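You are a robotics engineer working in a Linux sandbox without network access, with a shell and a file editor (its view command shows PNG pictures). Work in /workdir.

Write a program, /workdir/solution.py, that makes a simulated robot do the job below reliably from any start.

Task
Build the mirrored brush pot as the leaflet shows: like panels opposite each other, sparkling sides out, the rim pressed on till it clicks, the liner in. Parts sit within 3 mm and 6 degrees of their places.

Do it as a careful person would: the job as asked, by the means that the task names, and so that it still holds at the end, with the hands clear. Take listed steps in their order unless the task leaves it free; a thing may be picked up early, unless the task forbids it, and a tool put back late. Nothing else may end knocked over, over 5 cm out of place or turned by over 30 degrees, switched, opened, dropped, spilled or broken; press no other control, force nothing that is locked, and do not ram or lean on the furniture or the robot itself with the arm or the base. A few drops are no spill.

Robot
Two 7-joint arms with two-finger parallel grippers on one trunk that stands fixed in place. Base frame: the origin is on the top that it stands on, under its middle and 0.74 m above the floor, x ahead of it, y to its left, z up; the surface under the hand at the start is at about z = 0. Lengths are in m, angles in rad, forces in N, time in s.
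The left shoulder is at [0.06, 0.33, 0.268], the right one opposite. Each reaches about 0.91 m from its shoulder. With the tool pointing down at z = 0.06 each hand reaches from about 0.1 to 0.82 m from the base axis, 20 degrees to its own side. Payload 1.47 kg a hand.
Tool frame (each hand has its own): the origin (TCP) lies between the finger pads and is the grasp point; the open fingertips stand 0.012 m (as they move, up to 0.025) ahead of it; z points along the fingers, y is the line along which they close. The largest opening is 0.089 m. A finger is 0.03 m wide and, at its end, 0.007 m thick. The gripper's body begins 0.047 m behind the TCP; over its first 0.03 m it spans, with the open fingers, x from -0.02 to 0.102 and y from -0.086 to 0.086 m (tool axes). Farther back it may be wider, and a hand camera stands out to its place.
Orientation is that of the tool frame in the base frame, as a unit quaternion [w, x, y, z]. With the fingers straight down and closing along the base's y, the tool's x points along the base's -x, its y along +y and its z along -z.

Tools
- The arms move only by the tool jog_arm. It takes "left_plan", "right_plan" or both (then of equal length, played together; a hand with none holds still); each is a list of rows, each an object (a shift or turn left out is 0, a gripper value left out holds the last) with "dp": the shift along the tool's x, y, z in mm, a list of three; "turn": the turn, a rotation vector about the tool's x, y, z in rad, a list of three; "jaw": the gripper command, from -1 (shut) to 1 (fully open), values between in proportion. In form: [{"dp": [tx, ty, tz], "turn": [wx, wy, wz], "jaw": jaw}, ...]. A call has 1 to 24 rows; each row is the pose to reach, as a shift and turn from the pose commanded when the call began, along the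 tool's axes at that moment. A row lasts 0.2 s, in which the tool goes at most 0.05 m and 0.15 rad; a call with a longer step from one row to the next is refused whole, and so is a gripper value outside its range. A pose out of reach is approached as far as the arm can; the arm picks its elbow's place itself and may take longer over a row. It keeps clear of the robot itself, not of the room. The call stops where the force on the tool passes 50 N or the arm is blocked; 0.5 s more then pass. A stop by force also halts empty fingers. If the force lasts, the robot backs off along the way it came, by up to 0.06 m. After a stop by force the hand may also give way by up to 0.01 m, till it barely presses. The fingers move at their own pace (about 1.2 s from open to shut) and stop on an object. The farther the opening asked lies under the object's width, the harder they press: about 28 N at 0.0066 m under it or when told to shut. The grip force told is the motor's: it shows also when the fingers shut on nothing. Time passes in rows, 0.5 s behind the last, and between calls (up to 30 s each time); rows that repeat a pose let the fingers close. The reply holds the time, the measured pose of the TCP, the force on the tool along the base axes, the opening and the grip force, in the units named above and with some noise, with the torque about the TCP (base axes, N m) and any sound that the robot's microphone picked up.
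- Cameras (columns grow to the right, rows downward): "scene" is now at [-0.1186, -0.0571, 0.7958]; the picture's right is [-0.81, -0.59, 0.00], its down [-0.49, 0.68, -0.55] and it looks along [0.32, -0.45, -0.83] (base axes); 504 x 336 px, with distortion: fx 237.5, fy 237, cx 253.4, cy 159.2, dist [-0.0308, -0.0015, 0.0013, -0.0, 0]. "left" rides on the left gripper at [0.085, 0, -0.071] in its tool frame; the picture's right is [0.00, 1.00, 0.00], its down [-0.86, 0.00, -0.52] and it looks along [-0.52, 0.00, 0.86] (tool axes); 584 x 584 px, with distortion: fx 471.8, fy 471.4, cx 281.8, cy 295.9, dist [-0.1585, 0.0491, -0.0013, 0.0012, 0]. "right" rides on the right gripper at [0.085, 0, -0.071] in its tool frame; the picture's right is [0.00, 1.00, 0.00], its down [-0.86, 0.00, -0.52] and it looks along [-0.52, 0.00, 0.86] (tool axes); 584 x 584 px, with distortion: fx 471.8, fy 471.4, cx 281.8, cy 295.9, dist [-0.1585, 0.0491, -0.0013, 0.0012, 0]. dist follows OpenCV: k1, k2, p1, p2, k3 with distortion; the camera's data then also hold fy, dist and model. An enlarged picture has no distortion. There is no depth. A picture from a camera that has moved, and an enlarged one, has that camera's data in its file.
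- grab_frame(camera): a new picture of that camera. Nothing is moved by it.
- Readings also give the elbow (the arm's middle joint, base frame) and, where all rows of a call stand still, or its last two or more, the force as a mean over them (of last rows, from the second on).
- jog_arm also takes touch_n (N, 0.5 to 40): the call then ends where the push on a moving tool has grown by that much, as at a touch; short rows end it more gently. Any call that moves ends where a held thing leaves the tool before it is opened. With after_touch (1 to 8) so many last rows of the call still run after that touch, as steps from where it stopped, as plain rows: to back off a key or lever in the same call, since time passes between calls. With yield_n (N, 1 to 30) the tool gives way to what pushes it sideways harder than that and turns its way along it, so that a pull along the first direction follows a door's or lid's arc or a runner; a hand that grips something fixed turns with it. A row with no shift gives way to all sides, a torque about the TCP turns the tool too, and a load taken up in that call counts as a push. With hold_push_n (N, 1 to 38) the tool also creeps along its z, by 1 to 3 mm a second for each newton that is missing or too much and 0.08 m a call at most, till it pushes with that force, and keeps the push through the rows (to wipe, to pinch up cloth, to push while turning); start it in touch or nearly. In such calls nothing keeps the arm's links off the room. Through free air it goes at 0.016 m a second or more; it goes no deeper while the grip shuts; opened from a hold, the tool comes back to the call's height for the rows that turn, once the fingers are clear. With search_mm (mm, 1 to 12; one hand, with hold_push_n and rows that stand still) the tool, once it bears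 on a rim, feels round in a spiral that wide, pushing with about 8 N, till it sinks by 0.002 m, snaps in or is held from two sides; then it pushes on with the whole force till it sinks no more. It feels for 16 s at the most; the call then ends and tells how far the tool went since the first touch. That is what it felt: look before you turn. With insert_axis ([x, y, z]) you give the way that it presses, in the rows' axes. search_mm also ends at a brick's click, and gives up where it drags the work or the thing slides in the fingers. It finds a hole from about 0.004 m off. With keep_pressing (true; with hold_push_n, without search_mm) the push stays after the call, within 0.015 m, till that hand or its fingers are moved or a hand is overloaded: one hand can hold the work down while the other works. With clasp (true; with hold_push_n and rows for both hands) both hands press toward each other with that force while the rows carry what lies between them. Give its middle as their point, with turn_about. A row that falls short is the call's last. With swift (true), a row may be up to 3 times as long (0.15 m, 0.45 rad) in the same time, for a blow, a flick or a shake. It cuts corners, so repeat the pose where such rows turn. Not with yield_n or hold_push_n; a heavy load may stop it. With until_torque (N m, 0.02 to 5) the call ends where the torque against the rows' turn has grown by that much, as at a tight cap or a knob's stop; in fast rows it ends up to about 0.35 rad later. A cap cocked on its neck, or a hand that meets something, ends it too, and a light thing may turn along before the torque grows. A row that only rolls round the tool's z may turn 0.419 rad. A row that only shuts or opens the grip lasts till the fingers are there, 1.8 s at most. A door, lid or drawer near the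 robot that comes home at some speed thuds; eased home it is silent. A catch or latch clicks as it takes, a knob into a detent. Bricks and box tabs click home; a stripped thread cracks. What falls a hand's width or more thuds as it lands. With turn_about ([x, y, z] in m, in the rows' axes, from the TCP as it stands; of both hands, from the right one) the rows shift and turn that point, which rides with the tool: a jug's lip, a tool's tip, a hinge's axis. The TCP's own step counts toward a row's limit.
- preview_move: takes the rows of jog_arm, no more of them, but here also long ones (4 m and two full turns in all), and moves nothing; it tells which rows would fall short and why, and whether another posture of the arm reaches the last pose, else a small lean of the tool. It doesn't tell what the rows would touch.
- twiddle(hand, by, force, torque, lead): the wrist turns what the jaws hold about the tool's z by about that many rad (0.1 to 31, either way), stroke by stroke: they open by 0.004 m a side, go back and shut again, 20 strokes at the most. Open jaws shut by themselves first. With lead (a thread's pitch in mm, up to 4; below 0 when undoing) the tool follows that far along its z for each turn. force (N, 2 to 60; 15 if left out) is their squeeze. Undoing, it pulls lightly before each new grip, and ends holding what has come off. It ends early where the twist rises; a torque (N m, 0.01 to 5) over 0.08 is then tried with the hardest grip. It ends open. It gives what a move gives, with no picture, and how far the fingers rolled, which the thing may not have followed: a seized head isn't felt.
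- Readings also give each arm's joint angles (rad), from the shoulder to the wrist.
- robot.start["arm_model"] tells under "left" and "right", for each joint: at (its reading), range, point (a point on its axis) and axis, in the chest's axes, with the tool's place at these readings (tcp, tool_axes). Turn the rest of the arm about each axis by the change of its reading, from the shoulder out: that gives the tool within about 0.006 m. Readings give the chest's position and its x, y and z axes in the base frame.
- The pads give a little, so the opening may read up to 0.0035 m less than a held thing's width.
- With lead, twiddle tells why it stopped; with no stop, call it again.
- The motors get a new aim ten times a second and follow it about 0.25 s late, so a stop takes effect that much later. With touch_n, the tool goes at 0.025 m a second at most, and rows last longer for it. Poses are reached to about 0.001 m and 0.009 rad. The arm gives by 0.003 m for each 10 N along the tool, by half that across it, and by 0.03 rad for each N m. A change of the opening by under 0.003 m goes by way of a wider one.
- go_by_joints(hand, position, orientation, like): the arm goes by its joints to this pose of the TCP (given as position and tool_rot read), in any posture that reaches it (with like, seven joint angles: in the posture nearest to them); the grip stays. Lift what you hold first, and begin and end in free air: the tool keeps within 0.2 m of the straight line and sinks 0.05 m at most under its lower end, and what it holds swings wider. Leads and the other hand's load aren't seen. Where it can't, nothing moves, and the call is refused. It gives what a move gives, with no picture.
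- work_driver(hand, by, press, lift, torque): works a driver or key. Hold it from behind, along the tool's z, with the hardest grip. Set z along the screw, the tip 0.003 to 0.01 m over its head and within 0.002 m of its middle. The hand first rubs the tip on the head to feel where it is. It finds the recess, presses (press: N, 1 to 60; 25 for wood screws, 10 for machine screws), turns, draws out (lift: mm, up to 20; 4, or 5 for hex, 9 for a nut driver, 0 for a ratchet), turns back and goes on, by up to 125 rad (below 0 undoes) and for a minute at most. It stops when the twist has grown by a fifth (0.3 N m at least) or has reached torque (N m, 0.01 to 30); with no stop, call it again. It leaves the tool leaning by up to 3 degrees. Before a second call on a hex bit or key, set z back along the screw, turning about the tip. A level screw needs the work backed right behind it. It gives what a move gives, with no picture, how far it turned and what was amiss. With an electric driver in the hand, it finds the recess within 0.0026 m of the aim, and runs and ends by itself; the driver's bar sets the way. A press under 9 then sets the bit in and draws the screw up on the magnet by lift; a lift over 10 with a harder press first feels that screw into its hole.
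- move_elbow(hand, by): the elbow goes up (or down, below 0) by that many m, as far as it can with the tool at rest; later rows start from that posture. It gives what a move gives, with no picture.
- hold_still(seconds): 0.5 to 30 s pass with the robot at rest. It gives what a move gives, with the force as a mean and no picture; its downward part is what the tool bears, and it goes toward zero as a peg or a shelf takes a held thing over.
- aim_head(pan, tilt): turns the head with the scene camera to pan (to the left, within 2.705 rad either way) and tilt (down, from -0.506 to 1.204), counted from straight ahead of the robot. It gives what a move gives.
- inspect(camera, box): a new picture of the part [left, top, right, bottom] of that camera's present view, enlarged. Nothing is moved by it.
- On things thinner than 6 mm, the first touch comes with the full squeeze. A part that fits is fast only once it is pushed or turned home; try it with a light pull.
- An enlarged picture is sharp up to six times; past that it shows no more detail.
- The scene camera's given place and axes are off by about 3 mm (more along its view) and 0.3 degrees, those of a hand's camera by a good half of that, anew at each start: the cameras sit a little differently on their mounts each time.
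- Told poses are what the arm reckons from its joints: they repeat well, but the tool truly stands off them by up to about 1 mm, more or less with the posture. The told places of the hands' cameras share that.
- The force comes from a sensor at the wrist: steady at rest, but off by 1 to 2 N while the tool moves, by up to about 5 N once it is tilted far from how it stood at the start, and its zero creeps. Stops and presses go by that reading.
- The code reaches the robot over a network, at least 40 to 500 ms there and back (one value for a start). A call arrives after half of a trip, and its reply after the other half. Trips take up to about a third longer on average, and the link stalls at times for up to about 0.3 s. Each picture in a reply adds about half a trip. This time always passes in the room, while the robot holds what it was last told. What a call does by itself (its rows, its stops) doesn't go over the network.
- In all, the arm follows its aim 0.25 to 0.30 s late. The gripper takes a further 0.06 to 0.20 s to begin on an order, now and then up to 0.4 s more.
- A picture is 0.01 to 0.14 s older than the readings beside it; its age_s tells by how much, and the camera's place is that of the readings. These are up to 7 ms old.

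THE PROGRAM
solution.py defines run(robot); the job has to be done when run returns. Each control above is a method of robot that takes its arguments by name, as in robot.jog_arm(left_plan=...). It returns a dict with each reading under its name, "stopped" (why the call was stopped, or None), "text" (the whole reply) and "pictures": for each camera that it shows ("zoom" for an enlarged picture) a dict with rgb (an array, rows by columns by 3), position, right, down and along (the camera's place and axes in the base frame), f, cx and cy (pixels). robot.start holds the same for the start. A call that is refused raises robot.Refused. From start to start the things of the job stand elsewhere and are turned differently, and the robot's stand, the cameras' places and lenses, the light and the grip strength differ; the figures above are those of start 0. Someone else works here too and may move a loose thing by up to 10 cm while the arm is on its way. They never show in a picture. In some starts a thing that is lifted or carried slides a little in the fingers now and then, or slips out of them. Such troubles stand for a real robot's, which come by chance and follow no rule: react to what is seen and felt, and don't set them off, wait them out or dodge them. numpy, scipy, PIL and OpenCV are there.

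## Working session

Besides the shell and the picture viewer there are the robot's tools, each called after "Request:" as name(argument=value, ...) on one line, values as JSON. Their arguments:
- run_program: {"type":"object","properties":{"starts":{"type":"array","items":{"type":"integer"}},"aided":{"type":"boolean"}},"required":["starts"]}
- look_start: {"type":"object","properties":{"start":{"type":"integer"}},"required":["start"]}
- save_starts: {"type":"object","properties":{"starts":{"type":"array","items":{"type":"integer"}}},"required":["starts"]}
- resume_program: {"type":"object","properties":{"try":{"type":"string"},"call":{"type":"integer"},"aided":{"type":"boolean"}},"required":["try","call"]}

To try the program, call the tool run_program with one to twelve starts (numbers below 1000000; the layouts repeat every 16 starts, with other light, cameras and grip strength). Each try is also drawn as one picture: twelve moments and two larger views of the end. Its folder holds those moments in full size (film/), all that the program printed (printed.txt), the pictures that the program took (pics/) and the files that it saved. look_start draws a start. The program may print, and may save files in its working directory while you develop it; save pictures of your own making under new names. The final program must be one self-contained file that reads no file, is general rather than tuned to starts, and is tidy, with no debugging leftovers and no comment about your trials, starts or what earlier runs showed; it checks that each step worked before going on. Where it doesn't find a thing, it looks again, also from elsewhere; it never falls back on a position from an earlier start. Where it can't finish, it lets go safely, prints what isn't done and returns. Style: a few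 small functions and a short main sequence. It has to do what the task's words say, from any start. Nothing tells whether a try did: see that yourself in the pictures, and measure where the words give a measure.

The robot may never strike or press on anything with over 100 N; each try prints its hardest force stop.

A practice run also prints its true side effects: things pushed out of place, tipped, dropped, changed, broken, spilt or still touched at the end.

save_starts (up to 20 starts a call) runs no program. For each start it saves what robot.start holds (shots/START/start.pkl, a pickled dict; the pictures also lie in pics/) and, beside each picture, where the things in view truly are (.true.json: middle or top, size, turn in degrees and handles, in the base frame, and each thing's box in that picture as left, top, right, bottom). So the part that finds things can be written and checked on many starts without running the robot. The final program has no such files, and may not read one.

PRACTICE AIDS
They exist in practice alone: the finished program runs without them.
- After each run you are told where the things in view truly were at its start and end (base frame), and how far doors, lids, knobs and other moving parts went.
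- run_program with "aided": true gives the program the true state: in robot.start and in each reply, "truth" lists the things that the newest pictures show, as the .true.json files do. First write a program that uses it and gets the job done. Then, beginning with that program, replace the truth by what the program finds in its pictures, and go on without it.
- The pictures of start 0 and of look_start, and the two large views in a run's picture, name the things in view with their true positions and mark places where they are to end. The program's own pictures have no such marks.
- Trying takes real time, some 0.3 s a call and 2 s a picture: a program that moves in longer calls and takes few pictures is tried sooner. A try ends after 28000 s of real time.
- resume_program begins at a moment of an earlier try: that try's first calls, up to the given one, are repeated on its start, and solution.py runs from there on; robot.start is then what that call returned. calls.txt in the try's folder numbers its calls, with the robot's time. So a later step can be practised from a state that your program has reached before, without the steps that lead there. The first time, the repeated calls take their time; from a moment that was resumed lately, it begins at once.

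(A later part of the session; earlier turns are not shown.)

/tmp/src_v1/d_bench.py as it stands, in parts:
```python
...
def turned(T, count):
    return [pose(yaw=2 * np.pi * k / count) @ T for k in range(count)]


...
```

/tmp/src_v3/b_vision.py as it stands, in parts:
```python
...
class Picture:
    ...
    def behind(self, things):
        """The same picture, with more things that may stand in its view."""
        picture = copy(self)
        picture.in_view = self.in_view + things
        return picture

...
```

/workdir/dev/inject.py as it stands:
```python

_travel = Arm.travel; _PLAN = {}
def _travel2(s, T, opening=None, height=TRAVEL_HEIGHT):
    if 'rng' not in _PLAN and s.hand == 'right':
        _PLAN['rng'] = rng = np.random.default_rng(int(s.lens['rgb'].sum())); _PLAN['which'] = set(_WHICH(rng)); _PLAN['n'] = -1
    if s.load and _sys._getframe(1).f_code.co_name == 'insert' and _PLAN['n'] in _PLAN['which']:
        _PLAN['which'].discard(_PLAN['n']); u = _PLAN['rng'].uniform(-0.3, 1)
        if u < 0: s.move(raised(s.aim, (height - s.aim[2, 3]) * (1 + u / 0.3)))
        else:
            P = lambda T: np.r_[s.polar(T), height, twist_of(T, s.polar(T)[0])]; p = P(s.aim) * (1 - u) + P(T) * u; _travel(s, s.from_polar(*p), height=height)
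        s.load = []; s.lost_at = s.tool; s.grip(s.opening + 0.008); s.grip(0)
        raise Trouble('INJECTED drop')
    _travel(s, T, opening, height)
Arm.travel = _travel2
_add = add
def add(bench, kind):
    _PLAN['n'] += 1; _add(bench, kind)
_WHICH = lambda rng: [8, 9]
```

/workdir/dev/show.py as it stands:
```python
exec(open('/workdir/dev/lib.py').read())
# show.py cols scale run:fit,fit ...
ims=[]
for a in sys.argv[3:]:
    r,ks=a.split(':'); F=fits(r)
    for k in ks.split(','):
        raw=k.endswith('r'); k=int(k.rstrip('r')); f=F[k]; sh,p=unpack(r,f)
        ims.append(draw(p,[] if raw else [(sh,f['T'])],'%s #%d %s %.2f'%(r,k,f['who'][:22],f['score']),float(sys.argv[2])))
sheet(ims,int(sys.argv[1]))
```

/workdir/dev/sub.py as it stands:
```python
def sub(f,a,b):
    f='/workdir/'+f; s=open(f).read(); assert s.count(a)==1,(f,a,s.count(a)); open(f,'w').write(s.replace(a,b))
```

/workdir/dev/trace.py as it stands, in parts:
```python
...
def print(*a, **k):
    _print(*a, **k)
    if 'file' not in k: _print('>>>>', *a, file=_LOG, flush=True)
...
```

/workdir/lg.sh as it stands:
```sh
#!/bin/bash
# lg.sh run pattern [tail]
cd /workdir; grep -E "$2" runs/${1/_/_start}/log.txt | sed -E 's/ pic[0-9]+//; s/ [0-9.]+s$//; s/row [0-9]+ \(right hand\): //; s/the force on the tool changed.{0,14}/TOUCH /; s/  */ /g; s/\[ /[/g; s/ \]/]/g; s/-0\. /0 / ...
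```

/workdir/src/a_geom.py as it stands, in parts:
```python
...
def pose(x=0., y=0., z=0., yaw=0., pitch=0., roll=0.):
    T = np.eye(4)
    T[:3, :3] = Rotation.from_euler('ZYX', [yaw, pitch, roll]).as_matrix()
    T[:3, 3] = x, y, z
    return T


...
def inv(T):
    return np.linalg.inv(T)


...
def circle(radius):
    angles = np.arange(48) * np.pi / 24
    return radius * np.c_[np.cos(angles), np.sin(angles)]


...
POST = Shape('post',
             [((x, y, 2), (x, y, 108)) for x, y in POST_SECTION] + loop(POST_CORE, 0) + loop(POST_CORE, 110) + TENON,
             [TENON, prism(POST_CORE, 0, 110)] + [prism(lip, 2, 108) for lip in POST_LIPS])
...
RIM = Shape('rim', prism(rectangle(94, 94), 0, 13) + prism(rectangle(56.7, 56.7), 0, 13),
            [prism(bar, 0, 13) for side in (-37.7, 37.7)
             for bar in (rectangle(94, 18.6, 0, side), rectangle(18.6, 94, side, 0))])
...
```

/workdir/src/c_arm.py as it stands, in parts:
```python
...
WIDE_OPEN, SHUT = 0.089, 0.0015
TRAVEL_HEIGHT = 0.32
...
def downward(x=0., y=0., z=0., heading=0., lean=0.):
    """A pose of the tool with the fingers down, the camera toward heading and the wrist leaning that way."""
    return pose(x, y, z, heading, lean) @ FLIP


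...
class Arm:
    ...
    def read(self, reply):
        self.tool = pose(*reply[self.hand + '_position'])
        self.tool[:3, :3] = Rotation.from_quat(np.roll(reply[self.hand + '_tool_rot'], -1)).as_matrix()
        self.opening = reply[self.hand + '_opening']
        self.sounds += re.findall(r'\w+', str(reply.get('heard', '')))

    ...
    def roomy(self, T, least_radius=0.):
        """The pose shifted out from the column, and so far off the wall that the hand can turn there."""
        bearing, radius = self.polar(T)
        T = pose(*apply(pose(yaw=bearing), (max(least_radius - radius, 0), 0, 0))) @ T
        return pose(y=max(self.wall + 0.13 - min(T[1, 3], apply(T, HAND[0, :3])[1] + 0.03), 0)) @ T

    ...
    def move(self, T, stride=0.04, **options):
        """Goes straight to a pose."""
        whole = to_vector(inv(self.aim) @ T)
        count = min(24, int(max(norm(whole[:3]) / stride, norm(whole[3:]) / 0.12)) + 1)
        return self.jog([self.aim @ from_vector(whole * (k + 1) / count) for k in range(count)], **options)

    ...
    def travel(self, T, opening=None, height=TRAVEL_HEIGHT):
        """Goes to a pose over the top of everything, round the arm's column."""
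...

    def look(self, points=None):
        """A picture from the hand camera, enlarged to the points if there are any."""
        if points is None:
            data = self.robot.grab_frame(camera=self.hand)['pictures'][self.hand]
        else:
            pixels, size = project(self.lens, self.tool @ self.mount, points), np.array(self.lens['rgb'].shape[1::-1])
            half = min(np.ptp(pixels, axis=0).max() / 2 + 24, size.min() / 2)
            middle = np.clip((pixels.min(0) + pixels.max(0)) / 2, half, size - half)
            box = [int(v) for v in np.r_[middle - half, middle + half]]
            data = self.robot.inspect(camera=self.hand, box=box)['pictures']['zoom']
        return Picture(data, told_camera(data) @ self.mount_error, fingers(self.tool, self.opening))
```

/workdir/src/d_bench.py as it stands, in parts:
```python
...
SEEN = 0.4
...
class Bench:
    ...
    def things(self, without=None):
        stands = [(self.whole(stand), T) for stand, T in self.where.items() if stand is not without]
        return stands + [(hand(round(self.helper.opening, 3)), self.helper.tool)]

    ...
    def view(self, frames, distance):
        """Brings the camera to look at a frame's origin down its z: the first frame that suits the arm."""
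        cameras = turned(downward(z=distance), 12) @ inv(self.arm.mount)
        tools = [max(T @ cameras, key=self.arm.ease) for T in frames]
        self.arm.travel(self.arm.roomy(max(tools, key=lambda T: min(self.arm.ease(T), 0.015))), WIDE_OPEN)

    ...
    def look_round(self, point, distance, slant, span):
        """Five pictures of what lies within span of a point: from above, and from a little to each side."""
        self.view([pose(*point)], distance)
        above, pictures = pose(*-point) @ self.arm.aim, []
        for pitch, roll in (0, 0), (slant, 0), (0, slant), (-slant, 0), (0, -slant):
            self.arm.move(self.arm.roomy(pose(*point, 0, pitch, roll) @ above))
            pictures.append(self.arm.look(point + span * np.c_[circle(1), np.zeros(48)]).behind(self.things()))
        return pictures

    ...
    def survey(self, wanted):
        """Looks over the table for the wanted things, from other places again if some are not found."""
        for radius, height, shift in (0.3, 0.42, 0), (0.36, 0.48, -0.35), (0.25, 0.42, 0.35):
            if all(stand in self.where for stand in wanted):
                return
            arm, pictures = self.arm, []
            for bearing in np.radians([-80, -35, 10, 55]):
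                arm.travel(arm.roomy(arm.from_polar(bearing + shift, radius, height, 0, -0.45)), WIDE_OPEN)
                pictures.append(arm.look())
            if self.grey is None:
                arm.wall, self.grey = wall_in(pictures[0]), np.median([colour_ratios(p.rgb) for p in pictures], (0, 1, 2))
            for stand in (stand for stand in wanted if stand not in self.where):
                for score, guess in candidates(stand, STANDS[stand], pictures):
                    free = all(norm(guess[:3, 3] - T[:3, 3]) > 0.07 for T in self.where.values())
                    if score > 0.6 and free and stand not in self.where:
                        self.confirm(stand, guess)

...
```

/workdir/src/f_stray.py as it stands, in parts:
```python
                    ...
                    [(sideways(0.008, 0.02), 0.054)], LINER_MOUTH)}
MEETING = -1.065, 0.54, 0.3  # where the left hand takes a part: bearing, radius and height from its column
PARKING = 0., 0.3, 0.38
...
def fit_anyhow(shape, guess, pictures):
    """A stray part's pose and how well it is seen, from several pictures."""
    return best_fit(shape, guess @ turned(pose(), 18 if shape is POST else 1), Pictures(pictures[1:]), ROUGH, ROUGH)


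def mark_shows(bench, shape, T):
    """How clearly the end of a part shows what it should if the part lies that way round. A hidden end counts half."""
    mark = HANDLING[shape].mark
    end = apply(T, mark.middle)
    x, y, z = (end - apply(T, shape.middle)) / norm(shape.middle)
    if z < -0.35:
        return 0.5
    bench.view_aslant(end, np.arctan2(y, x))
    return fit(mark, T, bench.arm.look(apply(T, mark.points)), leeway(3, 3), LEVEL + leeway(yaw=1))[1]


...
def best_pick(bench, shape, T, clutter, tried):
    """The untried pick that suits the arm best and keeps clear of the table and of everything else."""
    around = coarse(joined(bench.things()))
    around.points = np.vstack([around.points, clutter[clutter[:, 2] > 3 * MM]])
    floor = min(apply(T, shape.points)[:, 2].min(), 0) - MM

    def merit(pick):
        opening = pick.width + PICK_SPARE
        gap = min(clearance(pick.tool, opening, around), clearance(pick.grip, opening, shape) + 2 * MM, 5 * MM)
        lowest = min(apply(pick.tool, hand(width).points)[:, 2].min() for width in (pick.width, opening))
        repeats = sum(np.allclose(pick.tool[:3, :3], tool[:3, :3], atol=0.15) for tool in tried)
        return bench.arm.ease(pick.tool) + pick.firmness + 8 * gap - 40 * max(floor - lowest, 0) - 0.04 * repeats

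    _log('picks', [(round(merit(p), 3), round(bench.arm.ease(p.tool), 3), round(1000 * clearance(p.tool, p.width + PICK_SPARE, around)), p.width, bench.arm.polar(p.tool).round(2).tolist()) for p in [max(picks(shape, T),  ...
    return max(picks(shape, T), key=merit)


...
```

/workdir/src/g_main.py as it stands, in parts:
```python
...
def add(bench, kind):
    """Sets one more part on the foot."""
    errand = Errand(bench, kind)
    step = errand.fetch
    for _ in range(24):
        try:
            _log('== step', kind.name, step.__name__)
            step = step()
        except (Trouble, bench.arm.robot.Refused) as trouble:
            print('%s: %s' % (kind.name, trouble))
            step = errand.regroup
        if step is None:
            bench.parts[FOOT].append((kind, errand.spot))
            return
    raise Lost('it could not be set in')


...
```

```bash
cd /workdir && sed -i 's/bench.arm.polar(p.tool).round(2).tolist()/np.round([*bench.arm.polar(p.tool), p.tool[2, 3], np.arccos(-p.tool[2, 2])], 2).tolist()/' src/f_stray.py; for s in 49 55 57 62; do echo "=== $s"; ./lg.sh 027_$s '>>>>|== step .*(regroup|look_for|retrieve|hand_over)|fit.*(anyhow|mark_shows|sits_after_all (rim|liner|post))|TRUTH' 40 | grep -v -E 'File|\^'; done
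```

```text
=== 49
>>>> rim: INJECTED drop
== step rim regroup
== step rim look_for
 ## TRUTH moved square pot rim [0.36, -0.019, 0.009] -113.0 -> [0.356, -0.029, 0.009] -113.0 0
 fit#134 sits<sits_after_all rim 0.17 [0.5 0.1 6.6 2.4 0 0.1] ERR [-151.1 -196.9 141.6] yaw 25.3 tilt 0/2.5
 fit#137 sits<sits_after_all rim 0.17 [-0.6 -0.1 6.8 -1.9 0 0.2] ERR [-149 -196.7 141.8] yaw 25.4 tilt 0/1.9
== step rim retrieve
 fit#138 fit_anyhow<find_stray rim 0.61 [0.2 1 0.6 -0.9 0.2 -0.3] ERR [-0.6 -0.2 -1.2] yaw -0.2 tilt 0/171.6
 fit#139 fit_anyhow<find_stray rim 0.37 [4.4 1.1 0.8 1.8 1.1 1.3] ERR [-45.5 209 -0.3] yaw 22.8 tilt 0/1.7
 fit#140 fit_anyhow<find_stray rim 0.03 [0 -0.1 -0.1 -0.1 -0.3 4.1] ERR [242.6 -35.9 -6.2] yaw -11.3 tilt 0/178.6
 fit#141 fit_anyhow<find_stray rim 0.78 [-0.8 0.1 4.5 -7.5 -0.7 0] ERR [-0.4 -1.3 -5.7] yaw -0.1 tilt 0/179.1
 fit#142 mark_shows<find_stray sockets 0.19 [-1.7 1 0.1 0 0 -0] 
>>>> liner: INJECTED drop
== step liner regroup
== step liner look_for
 fit#154 sits<sits_after_all liner 0.17 [0 -0.2 -2.5 1.7 0 0] ERR [25.4 104.8 -9.7] yaw -0.0 tilt 43/1.7
 fit#157 sits<sits_after_all liner 0.17 [-0.4 0.1 -6.2 -0.8 -0.2 0] ERR [26.2 102.7 -13.8] yaw 0.1 tilt 43/0.9
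== step liner retrieve
 fit#158 fit_anyhow<find_stray liner 0.59 [-0.4 -1.6 0.4 -1.1 -0.3 0] ERR [-0.8 1.9 -0.5] yaw 0.2 tilt 44/43.7
 fit#159 fit_anyhow<find_stray liner 0.33 [1.1 -1.5 -0.5 4.1 2.5 0.1] ERR [-76 59.7 93.9] yaw 0.3 tilt 44/135.3
 fit#160 fit_anyhow<find_stray liner 0.15 [-0.1 -1 0.4 0.1 3.9 0.2] ERR [20.6 40.1 43.7] yaw 0.3 tilt 44/111.2
 fit#161 fit_anyhow<find_stray liner 0.49 [1.1 2.3 -2.7 0.5 -1.2 -0.7] ERR [0.6 1.1 -2.8] yaw -0.2 tilt 45/44.9
 fit#162 mark_shows<find_stray mouth 0.78 [-0.5 0.2 0.2 0 0 -0] 
=== 55
 ## TRUTH moved stone pot foot [0.222, -0.344, 0.012] 115.0 -> [0.24, -0.339, 0.012] 121.0 0
>>>> rim: INJECTED drop
== step rim regroup
== step rim look_for
 ## TRUTH moved square pot rim [0.173, -0.038, 0.009] 83.0 -> [0.302, -0.199, 0.009] -153.0 180
 fit#130 sits<sits_after_all rim 0.13 [-0.6 0.3 1.6 -1.3 0 0.4] ERR [-62 -141.3 136.7] yaw 4.6 tilt 180/1.2
 fit#133 sits<sits_after_all rim 0.19 [-0.8 -0.5 6.9 -0.8 0 0.4] ERR [-61.1 -141 141.5] yaw 4.5 tilt 180/0.8
== step rim retrieve
 fit#134 fit_anyhow<find_stray rim 0.78 [-0.4 -0.4 1 0.3 0.5 0.3] ERR [-0.9 -0.8 3.2] yaw 0.0 tilt 180/0.7
 fit#135 fit_anyhow<find_stray rim 0.33 [-1.1 -1.5 0.5 0.2 0 1.9] ERR [-9.3 -26.1 2] yaw -0.2 tilt 180/0.5
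 fit#136 fit_anyhow<find_stray rim 0.37 [1.5 0.5 -0.8 0.1 -0.1 2.4] ERR [-17.4 -9.7 9.2] yaw 0.1 tilt 180/9.7
 fit#137 fit_anyhow<find_stray rim 0.87 [-0.8 0 0.6 0.2 0.6 0] ERR [-0.5 -1.5 3.7] yaw 0.0 tilt 180/0.4
 fit#138 mark_shows<find_stray sockets 0.56 [1 -0.4 -0.1 0 0 0] 
=== 57
 ## TRUTH moved stone pot foot [0.228, -0.343, 0.012] 66.0 -> [0.239, -0.345, 0.012] 61.0 0
>>>> post: it slipped out of the fingers
== step post regroup
== step post look_for
 fit#43 sits<sits_after_all post 0.09 [0.3 0.3 7.3 -0.4 0.1 0.1] ERR [-63.4 34.4 7.3] yaw 90.1 tilt 0/0.5
 fit#46 sits<sits_after_all post 0.04 [0.4 0 -0.3 -0.1 0.1 -0.2] ERR [-63.8 34.3 0.6] yaw 89.9 tilt 0/0.3
 fit#48 sits<sits_after_all post 0.77 [0.8 0 2.3 0.2 0 0.2] ERR [-0.8 0.5 2.4] yaw -0.1 tilt 0/0.1
>>>> rim: INJECTED drop
== step rim regroup
== step rim look_for
 ## TRUTH moved square pot rim [0.206, -0.072, 0.009] 18.0 -> [0.186, -0.019, 0.017] 59.0 10
 fit#137 sits<sits_after_all rim 0.17 [0.5 0.1 6.8 2 0 -0] ERR [51.8 -325.5 133.6] yaw 2.1 tilt 10/1.8
 fit#140 sits<sits_after_all rim 0.18 [0.8 0.1 -4.7 0.7 0 -0.2] ERR [51.9 -325.6 121.7] yaw 2.0 tilt 10/0.5
== step rim retrieve
 fit#141 fit_anyhow<find_stray rim 0.81 [0.7 0.3 0.9 0.5 -0.5 -0.5] ERR [-1 -0.1 -1] yaw -0.5 tilt 10/9.7
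 fit#142 fit_anyhow<find_stray rim 0.21 [1.3 -2.8 0.1 0.7 0.8 -1.2] ERR [-144.7 18.7 87.6] yaw 26.8 tilt 10/10.2
 fit#143 fit_anyhow<find_stray rim 0.39 [-0.2 -0.4 -0.4 0.2 -0.1 -0.8] ERR [-11.6 -16.6 0.6] yaw -1.1 tilt 10/9.7
 ## TRUTH moved teal pot liner [0.055, -0.513, 0.068] 124.0 -> [0.063, -0.513, 0.068] 126.0 0
 ## TRUTH moved teal pot liner [0.063, -0.513, 0.068] 126.0 -> [0.096, -0.514, 0.068] 134.0 0
 fit#144 fit_anyhow<find_stray rim 0.65 [0.5 -0.6 -0.2 -0.2 -0.1 -0] ERR [-0.9 -0.9 -1.4] yaw -0.5 tilt 10/9.5
 fit#145 mark_shows<find_stray sockets 0.16 [0.2 -2.1 0 0 0 -0.1] 
=== 62
 ## TRUTH moved stone pot foot [0.187, -0.403, 0.012] 80.0 -> [0.22, -0.413, 0.012] 87.0 0
>>>> rim: INJECTED drop
== step rim regroup
== step rim look_for
 ## TRUTH moved square pot rim [0.414, -0.121, 0.009] 129.0 -> [0.341, -0.206, 0.009] 177.0 0
 fit#126 sits<sits_after_all rim 0.15 [-0.2 -0.1 -1.4 0.5 0 -0.2] ERR [-120.6 -208.2 132] yaw -0.3 tilt 0/0.5
 fit#129 sits<sits_after_all rim 0.25 [-0.5 -0.3 7.2 -1.4 0 -0.2] ERR [-120.9 -209.5 141.9] yaw -0.3 tilt 0/1.4
== step rim retrieve
 fit#130 fit_anyhow<find_stray rim 0.45 [0.9 -1.3 0.4 0 0.3 2.4] ERR [0.7 17.5 -1.1] yaw -0.2 tilt 0/0.7
 fit#131 fit_anyhow<find_stray rim 0.45 [-1.3 -0.2 -0.7 -0.3 0.1 0.6] ERR [-1.5 -20 -6.5] yaw -0.3 tilt 0/179.6
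 fit#132 fit_anyhow<find_stray rim 0.53 [0.2 0.3 -0.1 -0.1 -0.3 -1.9] ERR [-19.4 -0.1 -6.8] yaw -0.1 tilt 0/179.6
 fit#133 fit_anyhow<find_stray rim 0.41 [0.7 0.5 -0.4 -0.8 0.1 0.1] ERR [-18.7 -0.8 -6.4] yaw -0.2 tilt 0/179.5
 fit#134 mark_shows<find_stray sockets 0.22 [3 3.3 -0.1 0 0 -0.2] 
>>>> liner: INJECTED drop
== step liner regroup
== step liner look_for
 fit#146 sits<sits_after_all liner 0.15 [-0.1 -0.2 -2.1 2 0 -0] ERR [169.1 91.9 22.4] yaw 0.3 tilt 0/2.0
 fit#149 sits<sits_after_all liner 0.18 [0.2 0.1 -7.4 -0.5 0.1 -0] ERR [169.6 94.7 17.2] yaw 0.2 tilt 0/0.5
== step liner retrieve
 fit#150 fit_anyhow<find_stray liner 0.31 [-2.1 -2 -1.7 -1 1.7 0] ERR [-0.1 -2.1 137.3] yaw -0.1 tilt 0/177.6
 fit#151 fit_anyhow<find_stray liner 0.82 [0.1 0.5 0.1 -0.1 0.1 -0] ERR [1 -1.4 -0.1] yaw 0.1 tilt 0/0.4
 fit#152 fit_anyhow<find_stray liner 0.28 [-0.2 0.1 -0.7 -0.5 -1 0] ERR [34.2 84.9 46.2] yaw 0.0 tilt 0/91.1
 fit#153 fit_anyhow<find_stray liner 0.79 [0 0.6 -0.2 0.3 0 -1.7] ERR [1.1 -1.2 -0.3] yaw 0.0 tilt 0/0.1
 fit#154 mark_shows<find_stray mouth 0.99 [-0.7 -0.3 0.9 0 0 0] 
>>>> VERDICT 10 parts, worst mm/deg [1.4 1]
```

```bash
cd /workdir; grep -n "np.round(\[\*bench" src/f_stray.py | wc -l; ./lg.sh 027_57 '.' 42 | grep -v -E 'File|\^|_log' | head -34
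```

```text
1
 fit#136 locate<sits foot 0.66 [0.3 0.1 -0.1 0 0 0] ERR [-0.7 0.5 0.9] yaw 0.1 tilt 0/0.2
 fit#137 sits<sits_after_all rim 0.17 [0.5 0.1 6.8 2 0 -0] ERR [51.8 -325.5 133.6] yaw 2.1 tilt 10/1.8
308 t574 swing<cross [205 -405 344] F [0.2 -0.3 0.1] o88.9 g0 e452 q7 1.64 
309 t575 move<travel [205.1 -405 344.2] F [0.2 -0.3 0.2] o88.9 g0 e452 q7 1.63 
 fit#138 locate<sits foot 0.83 [-0.2 -0.1 0.4 0 0 0.1] ERR [-0.5 0.5 1.3] yaw 0.2 tilt 0/0.2
 fit#139 locate<sits foot 0.70 [-0.3 -0.2 -0.5 0 0 0.2] ERR [-0.3 0.5 0.4] yaw 0.2 tilt 0/0.2
 fit#140 sits<sits_after_all rim 0.18 [0.8 0.1 -4.7 0.7 0 -0.2] ERR [51.9 -325.6 121.7] yaw 2.0 tilt 10/0.5
== step rim retrieve
312 t581 swing<cross [194.7 -72.9 320.2] F [0.2 -0.6 0] o88.9 g0 e452 q7 -0.68 
313 t582 move<travel [194.3 -73.5 296.3] F [1 -0.4 0.2] o88.9 g0 e448 q7 -0.69 
314 t583 move<look_round [194 -73.6 296.1] F [0.5 -0.4 0.3] o88.9 g0 e447 q7 -0.69 
316 t585 move<look_round [253.8 -74.1 289.7] F [0.4 -0.3 -0.5] o88.9 g0 e505 q7 -0.86 
318 t587 move<look_round [194.2 -131.1 281.8] F [0.5 -0.5 0.2] o88.9 g0 e337 q7 -0.88 
320 t589 move<look_round [136 -73.2 290.9] F [1 -0.3 0.3] o88.9 g0 e379 q7 -0.59 
322 t591 move<look_round [195.2 -14 298.2] F [0.3 -0.4 0] o88.9 g0 e522 q7 -0.65 
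 fit#141 fit_anyhow<find_stray rim 0.81 [0.7 0.3 0.9 0.5 -0.5 -0.5] ERR [-1 -0.1 -1] yaw -0.5 tilt 10/9.7
 fit#142 fit_anyhow<find_stray rim 0.21 [1.3 -2.8 0.1 0.7 0.8 -1.2] ERR [-144.7 18.7 87.6] yaw 26.8 tilt 10/10.2
 fit#143 fit_anyhow<find_stray rim 0.39 [-0.2 -0.4 -0.4 0.2 -0.1 -0.8] ERR [-11.6 -16.6 0.6] yaw -1.1 tilt 10/9.7
324 t608 move<cross [194.5 -14 320.2] F [0.6 -0.1 0.2] o88.9 g0 e521 q7 -0.64 
325 t609 swing<cross [184.7 -56 320] F [0.2 -0.4 0.4] o88.9 g0 e461 q7 -0.65 
326 t611 move<travel [184.4 -55.8 239.5] F [0.4 -0.6 0] o88.9 g0 e461 q7 -0.72 
327 t612 move<look_round [184.6 -55.9 240] F [0.5 -0.2 0] o88.9 g0 e461 q7 -0.72 
329 t614 move<look_round [242 -55.8 232.9] F [0.3 -0.2 -0.2] o88.9 g0 e519 q7 -0.94 
331 t617 move<look_round [186.2 -109.7 223.5] F [1 -0.3 0] o88.9 g0 e166 q7 -0.23 the right upper arm le= hardest press of base,=31 N
 ## TRUTH moved teal pot liner [0.055, -0.513, 0.068] 124.0 -> [0.063, -0.513, 0.068] 126.0 0
333 t619 move<look_round [128.7 -55.8 232.4] F [0.3 -0.7 -0.1] o88.9 g0 e360 q7 0.37 the right upper arm le= hardest press of base,=31 N
 ## TRUTH moved teal pot liner [0.063, -0.513, 0.068] 126.0 -> [0.096, -0.514, 0.068] 134.0 0
335 t621 move<look_round [185.3 1.8 241.2] F [0.1 -0.4 0] o88.9 g0 e457 q7 0.22 hardest press of base,=31 N
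 fit#144 fit_anyhow<find_stray rim 0.65 [0.5 -0.6 -0.2 -0.2 -0.1 -0] ERR [-0.9 -0.9 -1.4] yaw -0.5 tilt 10/9.5
337 t624 move<cross [184.4 1.3 319.9] F [0.3 -0.5 0.3] o88.9 g0 e463 q7 0.20 hardest press of base,=31 N
338 t628 swing<cross [155.6 -104.8 319.7] F [0.3 -0.1 0] o88.9 g0 e501 q7 -2.71 hardest press of base,=31 N
339 t629 move<travel [154.8 -104.8 247.4] F [-0.1 0 0.4] o88.9 g0 e497 q7 -2.75 hardest press of base,=31 N
 fit#145 mark_shows<find_stray sockets 0.16 [0.2 -2.1 0 0 0 -0.1] 
 step = step()
```

```bash
cd /workdir && python3 dev/show.py 3 0.6 027_62:130,133,134 027_49:141,142 027_55:138
```

```text
(no output)
```

View /tmp/v.png

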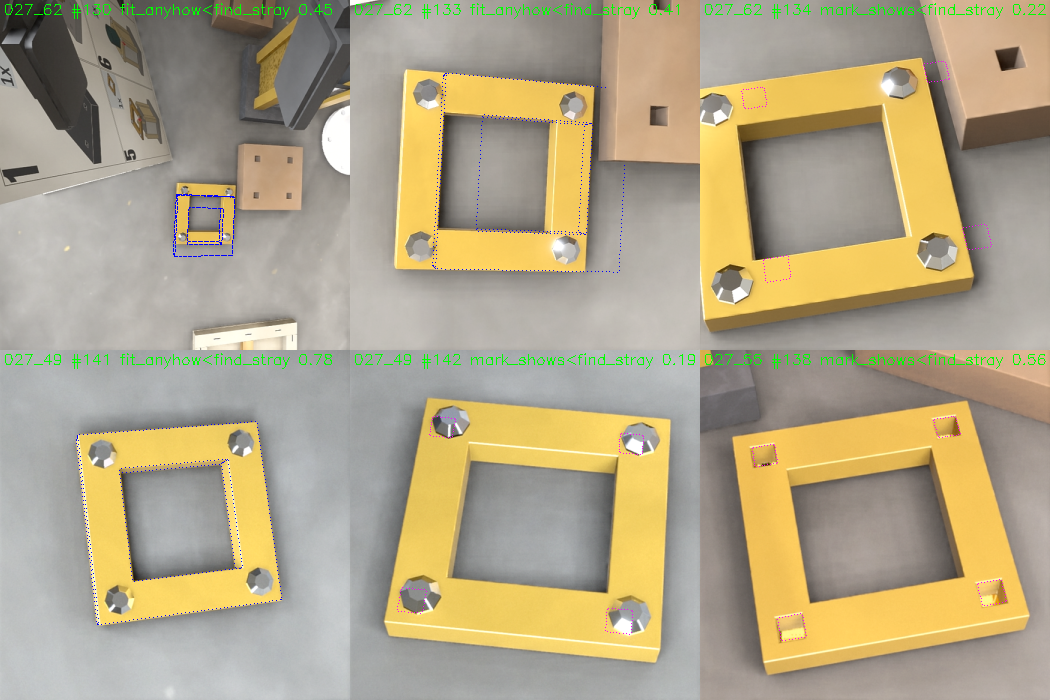

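```bash
cd /workdir && python3 - <<'EOF'
import glob,re,collections
c=collections.defaultdict(list)
for f in sorted(glob.glob('runs/02[2567]*/log.txt')):
    for l in open(f):
        m=re.match(r'(\d+) t\d+ (\S+) .* e(\d+) q7',l)
        if m and m[2]!='LEFT': c[m[2]].append((int(m[3]),f[5:16],int(m[1])))
for k,v in c.items(): print(k,len(v),sorted(v)[:4])
EOF
grep -h -o "the right upper arm le.*" runs/02*/log.txt | head -3; grep -l "hardest press" runs/02*/log.txt; grep -i -E "upper arm|press" runs/027_start57/calls.txt | head -3 | cut -c1-400
```

```text
move<run 12 [(564, '022_start50', 2), (564, '022_start50', 3), (564, '022_start58', 2), (564, '022_start58', 3)]
move<travel 1216 [(383, '022_start50', 198), (392, '027_start55', 137), (394, '027_start55', 95), (397, '022_start50', 189)]
swing<travel 605 [(408, '022_start50', 32), (411, '025_start48', 37), (412, '022_start55', 36), (412, '022_start57', 35)]
grip<travel 198 [(424, '027_start55', 136), (433, '022_start50', 69), (433, '027_start55', 94), (433, '027_start62', 400)]
move<take_hold 104 [(362, '022_start55', 135), (405, '022_start58', 54), (407, '022_start58', 55), (418, '022_start55', 134)]
grip<take_hold 52 [(363, '022_start55', 136), (407, '022_start58', 56), (423, '022_start60', 76), (425, '022_start50', 293)]
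move<add 40 [(349, '022_start55', 137), (404, '022_start58', 57), (419, '022_start60', 77), (430, '022_start58', 77)]
move<insert 109 [(389, '022_start50', 192), (404, '027_start62', 242), (407, '026_start48', 127), (408, '026_start48', 129)]
insert<add 41 [(276, '022_start50', 193), (407, '022_start55', 193), (419, '022_start57', 124), (426, '022_start50', 273)]
grip<let_go 160 [(276, '022_start50', 194), (318, '026_start49', 605), (348, '027_start62', 244), (401, '026_start49', 569)]
move<let_go 160 [(310, '022_start50', 195), (332, '026_start49', 606), (362, '027_start62', 245), (397, '026_start49', 570)]
move<make_room 32 [(438, '022_start50', 75), (469, '027_start62', 79), (491, '022_start55', 75), (493, '027_start55', 78)]
move<close_on 204 [(317, '026_start49', 602), (363, '027_start55', 140), (383, '027_start55', 98), (389, '027_start55', 97)]
grip<close_on 87 [(363, '027_start55', 141), (383, '027_start55', 99), (420, '026_start60', 78), (423, '025_start60', 78)]
move<fetch 67 [(349, '027_start55', 142), (384, '027_start55', 100), (417, '027_start49', 170), (419, '025_start60', 79)]
insert<set_in 57 [(349, '027_start62', 243), (406, '027_start49', 198), (406, '027_start55', 248), (410, '026_start48', 128)]
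grip<insert 28 [(441, '027_start62', 336), (441, '027_start62', 337), (443, '026_start60', 81), (443, '026_start60', 82)]
regroup<add 70 [(318, '026_start49', 603), (401, '026_start49', 567), (411, '026_start49', 531), (424, '026_start49', 495)]
move<look_round 413 [(166, '027_start57', 331), (266, '026_start48', 621), (285, '026_start48', 544), (295, '026_start48', 453)]
move<retrieve 6 [(459, '026_start48', 267), (534, '026_start49', 165), (547, '025_start49', 316), (550, '025_start48', 206)]
move<cross 118 [(413, '027_start62', 249), (416, '027_start55', 143), (433, '027_start55', 101), (439, '027_start55', 254)]
swing<cross 181 [(421, '027_start55', 34), (421, '027_start55', 135), (422, '027_start57', 33), (422, '027_start62', 39)]
the right upper arm le= hardest press of base,=31 N
the right upper arm le= hardest press of base,=31 N
runs/027_start57/log.txt
```

```bash
cd /workdir && cat > /tmp/ed.py <<'EOF'
exec(open('/workdir/dev/sub.py').read())
f='src/d_bench.py'
sub(f,'''        cameras = turned(downward(z=distance), 12) @ inv(self.arm.mount)
        tools = [max(T @ cameras, key=self.arm.ease) for T in frames]
''','''        tools = [max(T @ self.arm.looking_down(distance), key=self.arm.ease) for T in frames]
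''')
sub(f,'''        self.view([pose(*point)], distance)
        above, pictures = pose(*-point) @ self.arm.aim, []
        for pitch, roll in (0, 0), (slant, 0), (0, slant), (-slant, 0), (0, -slant):
            self.arm.move(self.arm.roomy(pose(*point, 0, pitch, roll) @ above))
            pictures.append(self.arm.look(point + span * np.c_[circle(1), np.zeros(48)]).behind(self.things()))
''','''        arm, pictures = self.arm, []
        frames = [pose(*point, 0, *tilt) for tilt in ((0, 0), (slant, 0), (0, slant), (-slant, 0), (0, -slant))]
        for T in max((frames @ T for T in arm.looking_down(distance)), key=lambda tools: min(map(arm.ease, tools))):
            arm.travel(arm.roomy(T), WIDE_OPEN, 0 if pictures else TRAVEL_HEIGHT)
            pictures.append(arm.look(point + span * np.c_[circle(1), np.zeros(48)]).behind(self.things()))
''')
sub('src/c_arm.py','''    def look(self, points''','''    def looking_down(self, distance):
        """The tool poses in which the camera looks straight down at the origin."""
        return turned(downward(z=distance), 12) @ inv(self.mount)

    def look(self, points''')
f='src/f_stray.py'
sub(f,"guess @ turned(pose(), 18 if shape is POST else 1), Pictures","guess @ MISTAKES.get(shape, [pose()]), Pictures")
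sub(f,"MEETING = -1.065","MISTAKES = {POST: turned(pose(), 18), RIM: [pose(x, y) for x, y in product((0, -0.0186, 0.0186), repeat=2)]}\nMEETING = -1.065")
sub(f,'''A hidden end counts half."""''','''"""''')
sub(f,"that way round. \"\"\"","that way round.\"\"\"")
sub(f,"        return 0.5\n","        return SEEN\n")
f='dev/inject.py'
sub(f,"set(_WHICH(rng))","list(_WHICH(rng))"); sub(f,".discard(",".remove(")
sub(f,"[8, 9]","[8, 8, 8, 9, 9]")
sub('src/g_main.py',"range(24)","range(40)")
EOF
python3 /tmp/ed.py; ./mk.sh dev/trace.py dev/inject.py
```

```text
1349 solution.py
```

Request:
run_program(starts=[49,55,57,62], aided=true)

```text
start 49: the program ran to its end; ended at 1609 s after 843 calls; force stops 0; side effects: pot rim is still touched; picture: runs/028_start49/film.png
truly, at the start (base frame, m): stone pot foot middle [0.206, -0.226, 0.012], turned -87.0 degrees; grooved post middle [0.116, -0.051, 0.079], turned -178.0 degrees; crushed mirror panel middle [0.226, -0.379, 0.064], turned -62.0 degrees; grooved post middle [0.118, -0.109, 0.079], turned -178.0 degrees; glitter panel middle [0.268, -0.463, 0.064], turned -62.0 degrees; grooved post middle [0.174, -0.049, 0.079], turned -178.0 degrees; crushed mirror panel middle [0.272, -0.354, 0.064], turned -62.0 degrees; grooved post middle [0.176, -0.107, 0.079], turned -178.0 degrees; glitter panel middle [0.314, -0.438, 0.064], turned -62.0 degrees; teal pot liner middle [0.134, -0.455, 0.068], turned 61.0 degrees; square pot rim middle [0.36, -0.019, 0.009], turned -113.0 degrees; brush pot leaflet middle [0.525, -0.368, 0.133], turned -96.0 degrees; braced canvas middle [0.27, 0.195, 0.008], turned 0.0 degrees; post block middle [0.146, -0.079, 0.012], turned -88.0 degrees; panel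 block middle [0.27, -0.409, 0.017], turned -62.0 degrees
truly, at the end (base frame, m): stone pot foot middle [0.206, -0.226, 0.012], turned -87.0 degrees; grooved post middle [0.168, -0.192, 0.079], turned -86.0 degrees; crushed mirror panel middle [0.242, -0.224, 0.078], turned 93.0 degrees; grooved post middle [0.243, -0.26, 0.079], turned 93.0 degrees; glitter panel middle [0.207, -0.262, 0.078], turned 3.0 degrees; grooved post middle [0.171, -0.264, 0.079], turned 2.0 degrees; crushed mirror panel middle [0.17, -0.228, 0.078], turned -87.0 degrees; grooved post middle [0.24, -0.189, 0.079], turned -178.0 degrees; glitter panel middle [0.204, -0.19, 0.078], turned -178.0 degrees; teal pot liner middle [0.134, -0.455, 0.068], turned 61.0 degrees; square pot rim middle [0.344, -0.182, 0.298], turned 29.0 degrees; post block middle [0.146, -0.079, 0.012], turned -88.0 degrees; brush pot leaflet middle [0.538, -0.369, 0.133], turned -96.0 degrees; panel block middle [0.27, -0.409, 0.017], turned -62.0 degrees; braced canvas middle [0.27, 0.195, 0.008], turned 0.0 degrees
rim: INJECTED drop
rim: INJECTED drop
rim: INJECTED drop
rim: the fingers met something on their way
rim: it does not go in
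rim: it found no way there; nothing moved
rim: it does not go in
rim: it does not go in
rim: it does not go in
rim: it does not go in
rim: it found no way there; nothing moved
LOST it could not be set in

start 55: the program ran to its end; ended at 2124 s after 1105 calls; force stops 0; side effects: pot liner is still touched; pot rim was dropped, not set down; picture: runs/028_start55/film.png
truly, at the start (base frame, m): stone pot foot middle [0.222, -0.344, 0.012], turned 115.0 degrees; grooved post middle [0.148, -0.143, 0.079], turned 175.0 degrees; crushed mirror panel middle [0.237, -0.509, 0.064], turned -108.0 degrees; grooved post middle [0.142, -0.201, 0.079], turned 175.0 degrees; glitter panel middle [0.205, -0.597, 0.064], turned -108.0 degrees; grooved post middle [0.205, -0.148, 0.079], turned 175.0 degrees; crushed mirror panel middle [0.287, -0.525, 0.064], turned -108.0 degrees; grooved post middle [0.2, -0.206, 0.079], turned 175.0 degrees; glitter panel middle [0.254, -0.614, 0.064], turned -108.0 degrees; teal pot liner middle [0.08, -0.479, 0.068], turned 53.0 degrees; square pot rim middle [0.173, -0.038, 0.009], turned 83.0 degrees; braced canvas middle [0.27, 0.095, 0.008], turned 0.0 degrees; panel block middle [0.246, -0.561, 0.017], turned -108.0 degrees; post block middle [0.174, -0.174, 0.012], turned -95.0 degrees; short frame moulding middle [0.275, 0.217, 0.011], turned -180.0 degrees
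truly, at the end (base frame, m): stone pot foot middle [0.241, -0.338, 0.012], turned 121.0 degrees; grooved post middle [0.228, -0.387, 0.079], turned 30.0 degrees; crushed mirror panel middle [0.21, -0.356, 0.078], turned -60.0 degrees; grooved post middle [0.253, -0.289, 0.079], turned -148.0 degrees; glitter panel middle [0.259, -0.369, 0.078], turned 31.0 degrees; grooved post middle [0.192, -0.325, 0.079], turned -60.0 degrees; crushed mirror panel middle [0.272, -0.32, 0.078], turned 121.0 degrees; grooved post middle [0.29, -0.351, 0.079], turned 121.0 degrees; glitter panel middle [0.223, -0.308, 0.078], turned -150.0 degrees; teal pot liner middle [0.377, -0.11, 0.284], turned -134.0 degrees; square pot rim middle [0.241, -0.338, 0.143], turned 121.0 degrees; post block middle [0.174, -0.174, 0.012], turned -95.0 degrees; braced canvas middle [0.27, 0.095, 0.008], turned 0.0 degrees; brush pot leaflet middle [0.496, -0.455, 0.133], turned -81.0 degrees
rim: the fingers missed the part
rim: INJECTED drop
rim: INJECTED drop
rim: INJECTED drop
rim: the fingers met something on their way
liner: INJECTED drop
liner: the fingers met something on their way
liner: the fingers met something on their way
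liner: the fingers met something on their way
liner: the fingers met something on their way
liner: the fingers met something on their way
liner: the fingers met something on their way
liner: the fingers met something on their way
liner: the fingers met something on their way
liner: the fingers met something on their way
liner: the fingers met something on their way
liner: the fingers met something on their way
liner: the fingers met something on their way
liner: the fingers met something on their way
liner: the fingers met something on their way
liner: the fingers met something on their way
liner: the fingers met something on their way
liner: the fingers missed the part
liner: the fingers missed the part
LOST it could not be set in

start 57: the program ran to its end; ended at 1326 s after 649 calls; force stops 0; side effects: pot rim is still touched; picture: runs/028_start57/film.png
truly, at the start (base frame, m): stone pot foot middle [0.228, -0.343, 0.012], turned 66.0 degrees; grooved post middle [0.206, -0.169, 0.079], turned 180.0 degrees; crushed mirror panel middle [0.23, -0.501, 0.064], turned -78.0 degrees; grooved post middle [0.206, -0.227, 0.079], turned 180.0 degrees; glitter panel middle [0.247, -0.593, 0.064], turned -78.0 degrees; grooved post middle [0.264, -0.169, 0.079], turned 180.0 degrees; crushed mirror panel middle [0.281, -0.49, 0.064], turned -78.0 degrees; grooved post middle [0.264, -0.227, 0.079], turned 180.0 degrees; glitter panel middle [0.297, -0.583, 0.064], turned -78.0 degrees; teal pot liner middle [0.055, -0.513, 0.068], turned 124.0 degrees; square pot rim middle [0.206, -0.072, 0.009], turned 18.0 degrees; braced canvas middle [0.27, 0.095, 0.008], turned 0.0 degrees; short frame moulding middle [0.275, 0.216, 0.011],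 turned 180.0 degrees; post block middle [0.235, -0.198, 0.012], turned -90.0 degrees; panel block middle [0.264, -0.542, 0.017], turned -78.0 degrees; short frame moulding middle [0.275, 0.294, 0.011], turned 180.0 degrees
truly, at the end (base frame, m): stone pot foot middle [0.239, -0.345, 0.012], turned 61.0 degrees; grooved post middle [0.19, -0.36, 0.079], turned -29.0 degrees; crushed mirror panel middle [0.208, -0.328, 0.078], turned -119.0 degrees; grooved post middle [0.253, -0.394, 0.079], turned 61.0 degrees; glitter panel middle [0.222, -0.377, 0.078], turned -28.0 degrees; grooved post middle [0.225, -0.296, 0.079], turned -118.0 degrees; crushed mirror panel middle [0.271, -0.362, 0.078], turned 60.0 degrees; grooved post middle [0.288, -0.331, 0.079], turned 151.0 degrees; glitter panel middle [0.257, -0.314, 0.078], turned 151.0 degrees; teal pot liner middle [0.055, -0.513, 0.068], turned 124.0 degrees; square pot rim middle [0.346, -0.183, 0.297], turned -61.0 degrees; post block middle [0.235, -0.198, 0.012], turned -90.0 degrees; braced canvas middle [0.27, 0.095, 0.008], turned 0.0 degrees; brush pot leaflet middle [0.514, -0.489, 0.133], turned -74.0 degrees
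rim: INJECTED drop
rim: INJECTED drop
rim: INJECTED drop
rim: the fingers met something on their way
rim: the fingers met something on their way
rim: the fingers met something on their way
rim: the fingers met something on their way
rim: the fingers met something on their way
rim: the fingers met something on their way
rim: it found no way there; nothing moved
rim: it found no way there; nothing moved
rim: it found no way there; nothing moved
rim: it found no way there; nothing moved
rim: it found no way there; nothing moved
rim: it found no way there; nothing moved
LOST it could not be set in

start 62: the program ran to its end; ended at 1414 s after 866 calls; force stops 0; side effects: pot rim is still touched; pot rim was dropped, not set down; picture: runs/028_start62/film.png
truly, at the start (base frame, m): stone pot foot middle [0.187, -0.403, 0.012], turned 80.0 degrees; grooved post middle [0.203, -0.234, 0.079], turned 178.0 degrees; crushed mirror panel middle [0.255, -0.541, 0.064], turned -97.0 degrees; grooved post middle [0.201, -0.292, 0.079], turned 178.0 degrees; glitter panel middle [0.24, -0.634, 0.064], turned -97.0 degrees; grooved post middle [0.261, -0.235, 0.079], turned 178.0 degrees; crushed mirror panel middle [0.307, -0.547, 0.064], turned -97.0 degrees; grooved post middle [0.259, -0.293, 0.079], turned 178.0 degrees; glitter panel middle [0.292, -0.64, 0.064], turned -97.0 degrees; teal pot liner middle [0.051, -0.507, 0.068], turned 46.0 degrees; square pot rim middle [0.414, -0.121, 0.009], turned 129.0 degrees; braced canvas middle [0.27, 0.045, 0.008], turned 0.0 degrees; post block middle [0.231, -0.264, 0.012], turned -92.0 degrees; short frame moulding middle [0.275, 0.166, 0.011], turned 180.0 degrees; panel block middle [0.274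, -0.591, 0.017], turned -97.0 degrees; short frame moulding middle [0.275, 0.244, 0.011], turned 180.0 degrees
truly, at the end (base frame, m): stone pot foot middle [0.219, -0.413, 0.012], turned 87.0 degrees; grooved post middle [0.181, -0.446, 0.079], turned -4.0 degrees; crushed mirror panel middle [0.184, -0.41, 0.078], turned -93.0 degrees; grooved post middle [0.257, -0.379, 0.079], turned 177.0 degrees; glitter panel middle [0.222, -0.377, 0.078], turned 177.0 degrees; grooved post middle [0.185, -0.374, 0.079], turned -92.0 degrees; crushed mirror panel middle [0.256, -0.415, 0.078], turned 87.0 degrees; grooved post middle [0.253, -0.451, 0.079], turned 87.0 degrees; glitter panel middle [0.217, -0.448, 0.078], turned -3.0 degrees; square pot rim middle [0.344, -0.182, 0.328], turned 29.0 degrees; post block middle [0.231, -0.264, 0.012], turned -92.0 degrees; picture frame leaflet middle [0.569, 0.47, 0.133], turned -90.0 degrees; short frame moulding middle [0.275, 0.244, 0.011], turned 180.0 degrees; brush pot leaflet middle [0.546, -0.468, 0.133], turned -76.0 degrees; short frame moulding middle [0.275, 0.166, 0.011], turned 180.0 degrees; braced canvas middle [0.27, 0.045, 0.008], turned 0.0 degrees
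rim: INJECTED drop
rim: INJECTED drop
rim: INJECTED drop
rim: the fingers met something on their way
rim: stopped (right hand): the held thing left the tool; the commanded pose is now the measured one
rim: the fingers met something on their way
rim: it does not go in
rim: it does not go in
rim: it does not go in
rim: it found no way there; nothing moved
rim: it does not go in
LOST it could not be set in
```

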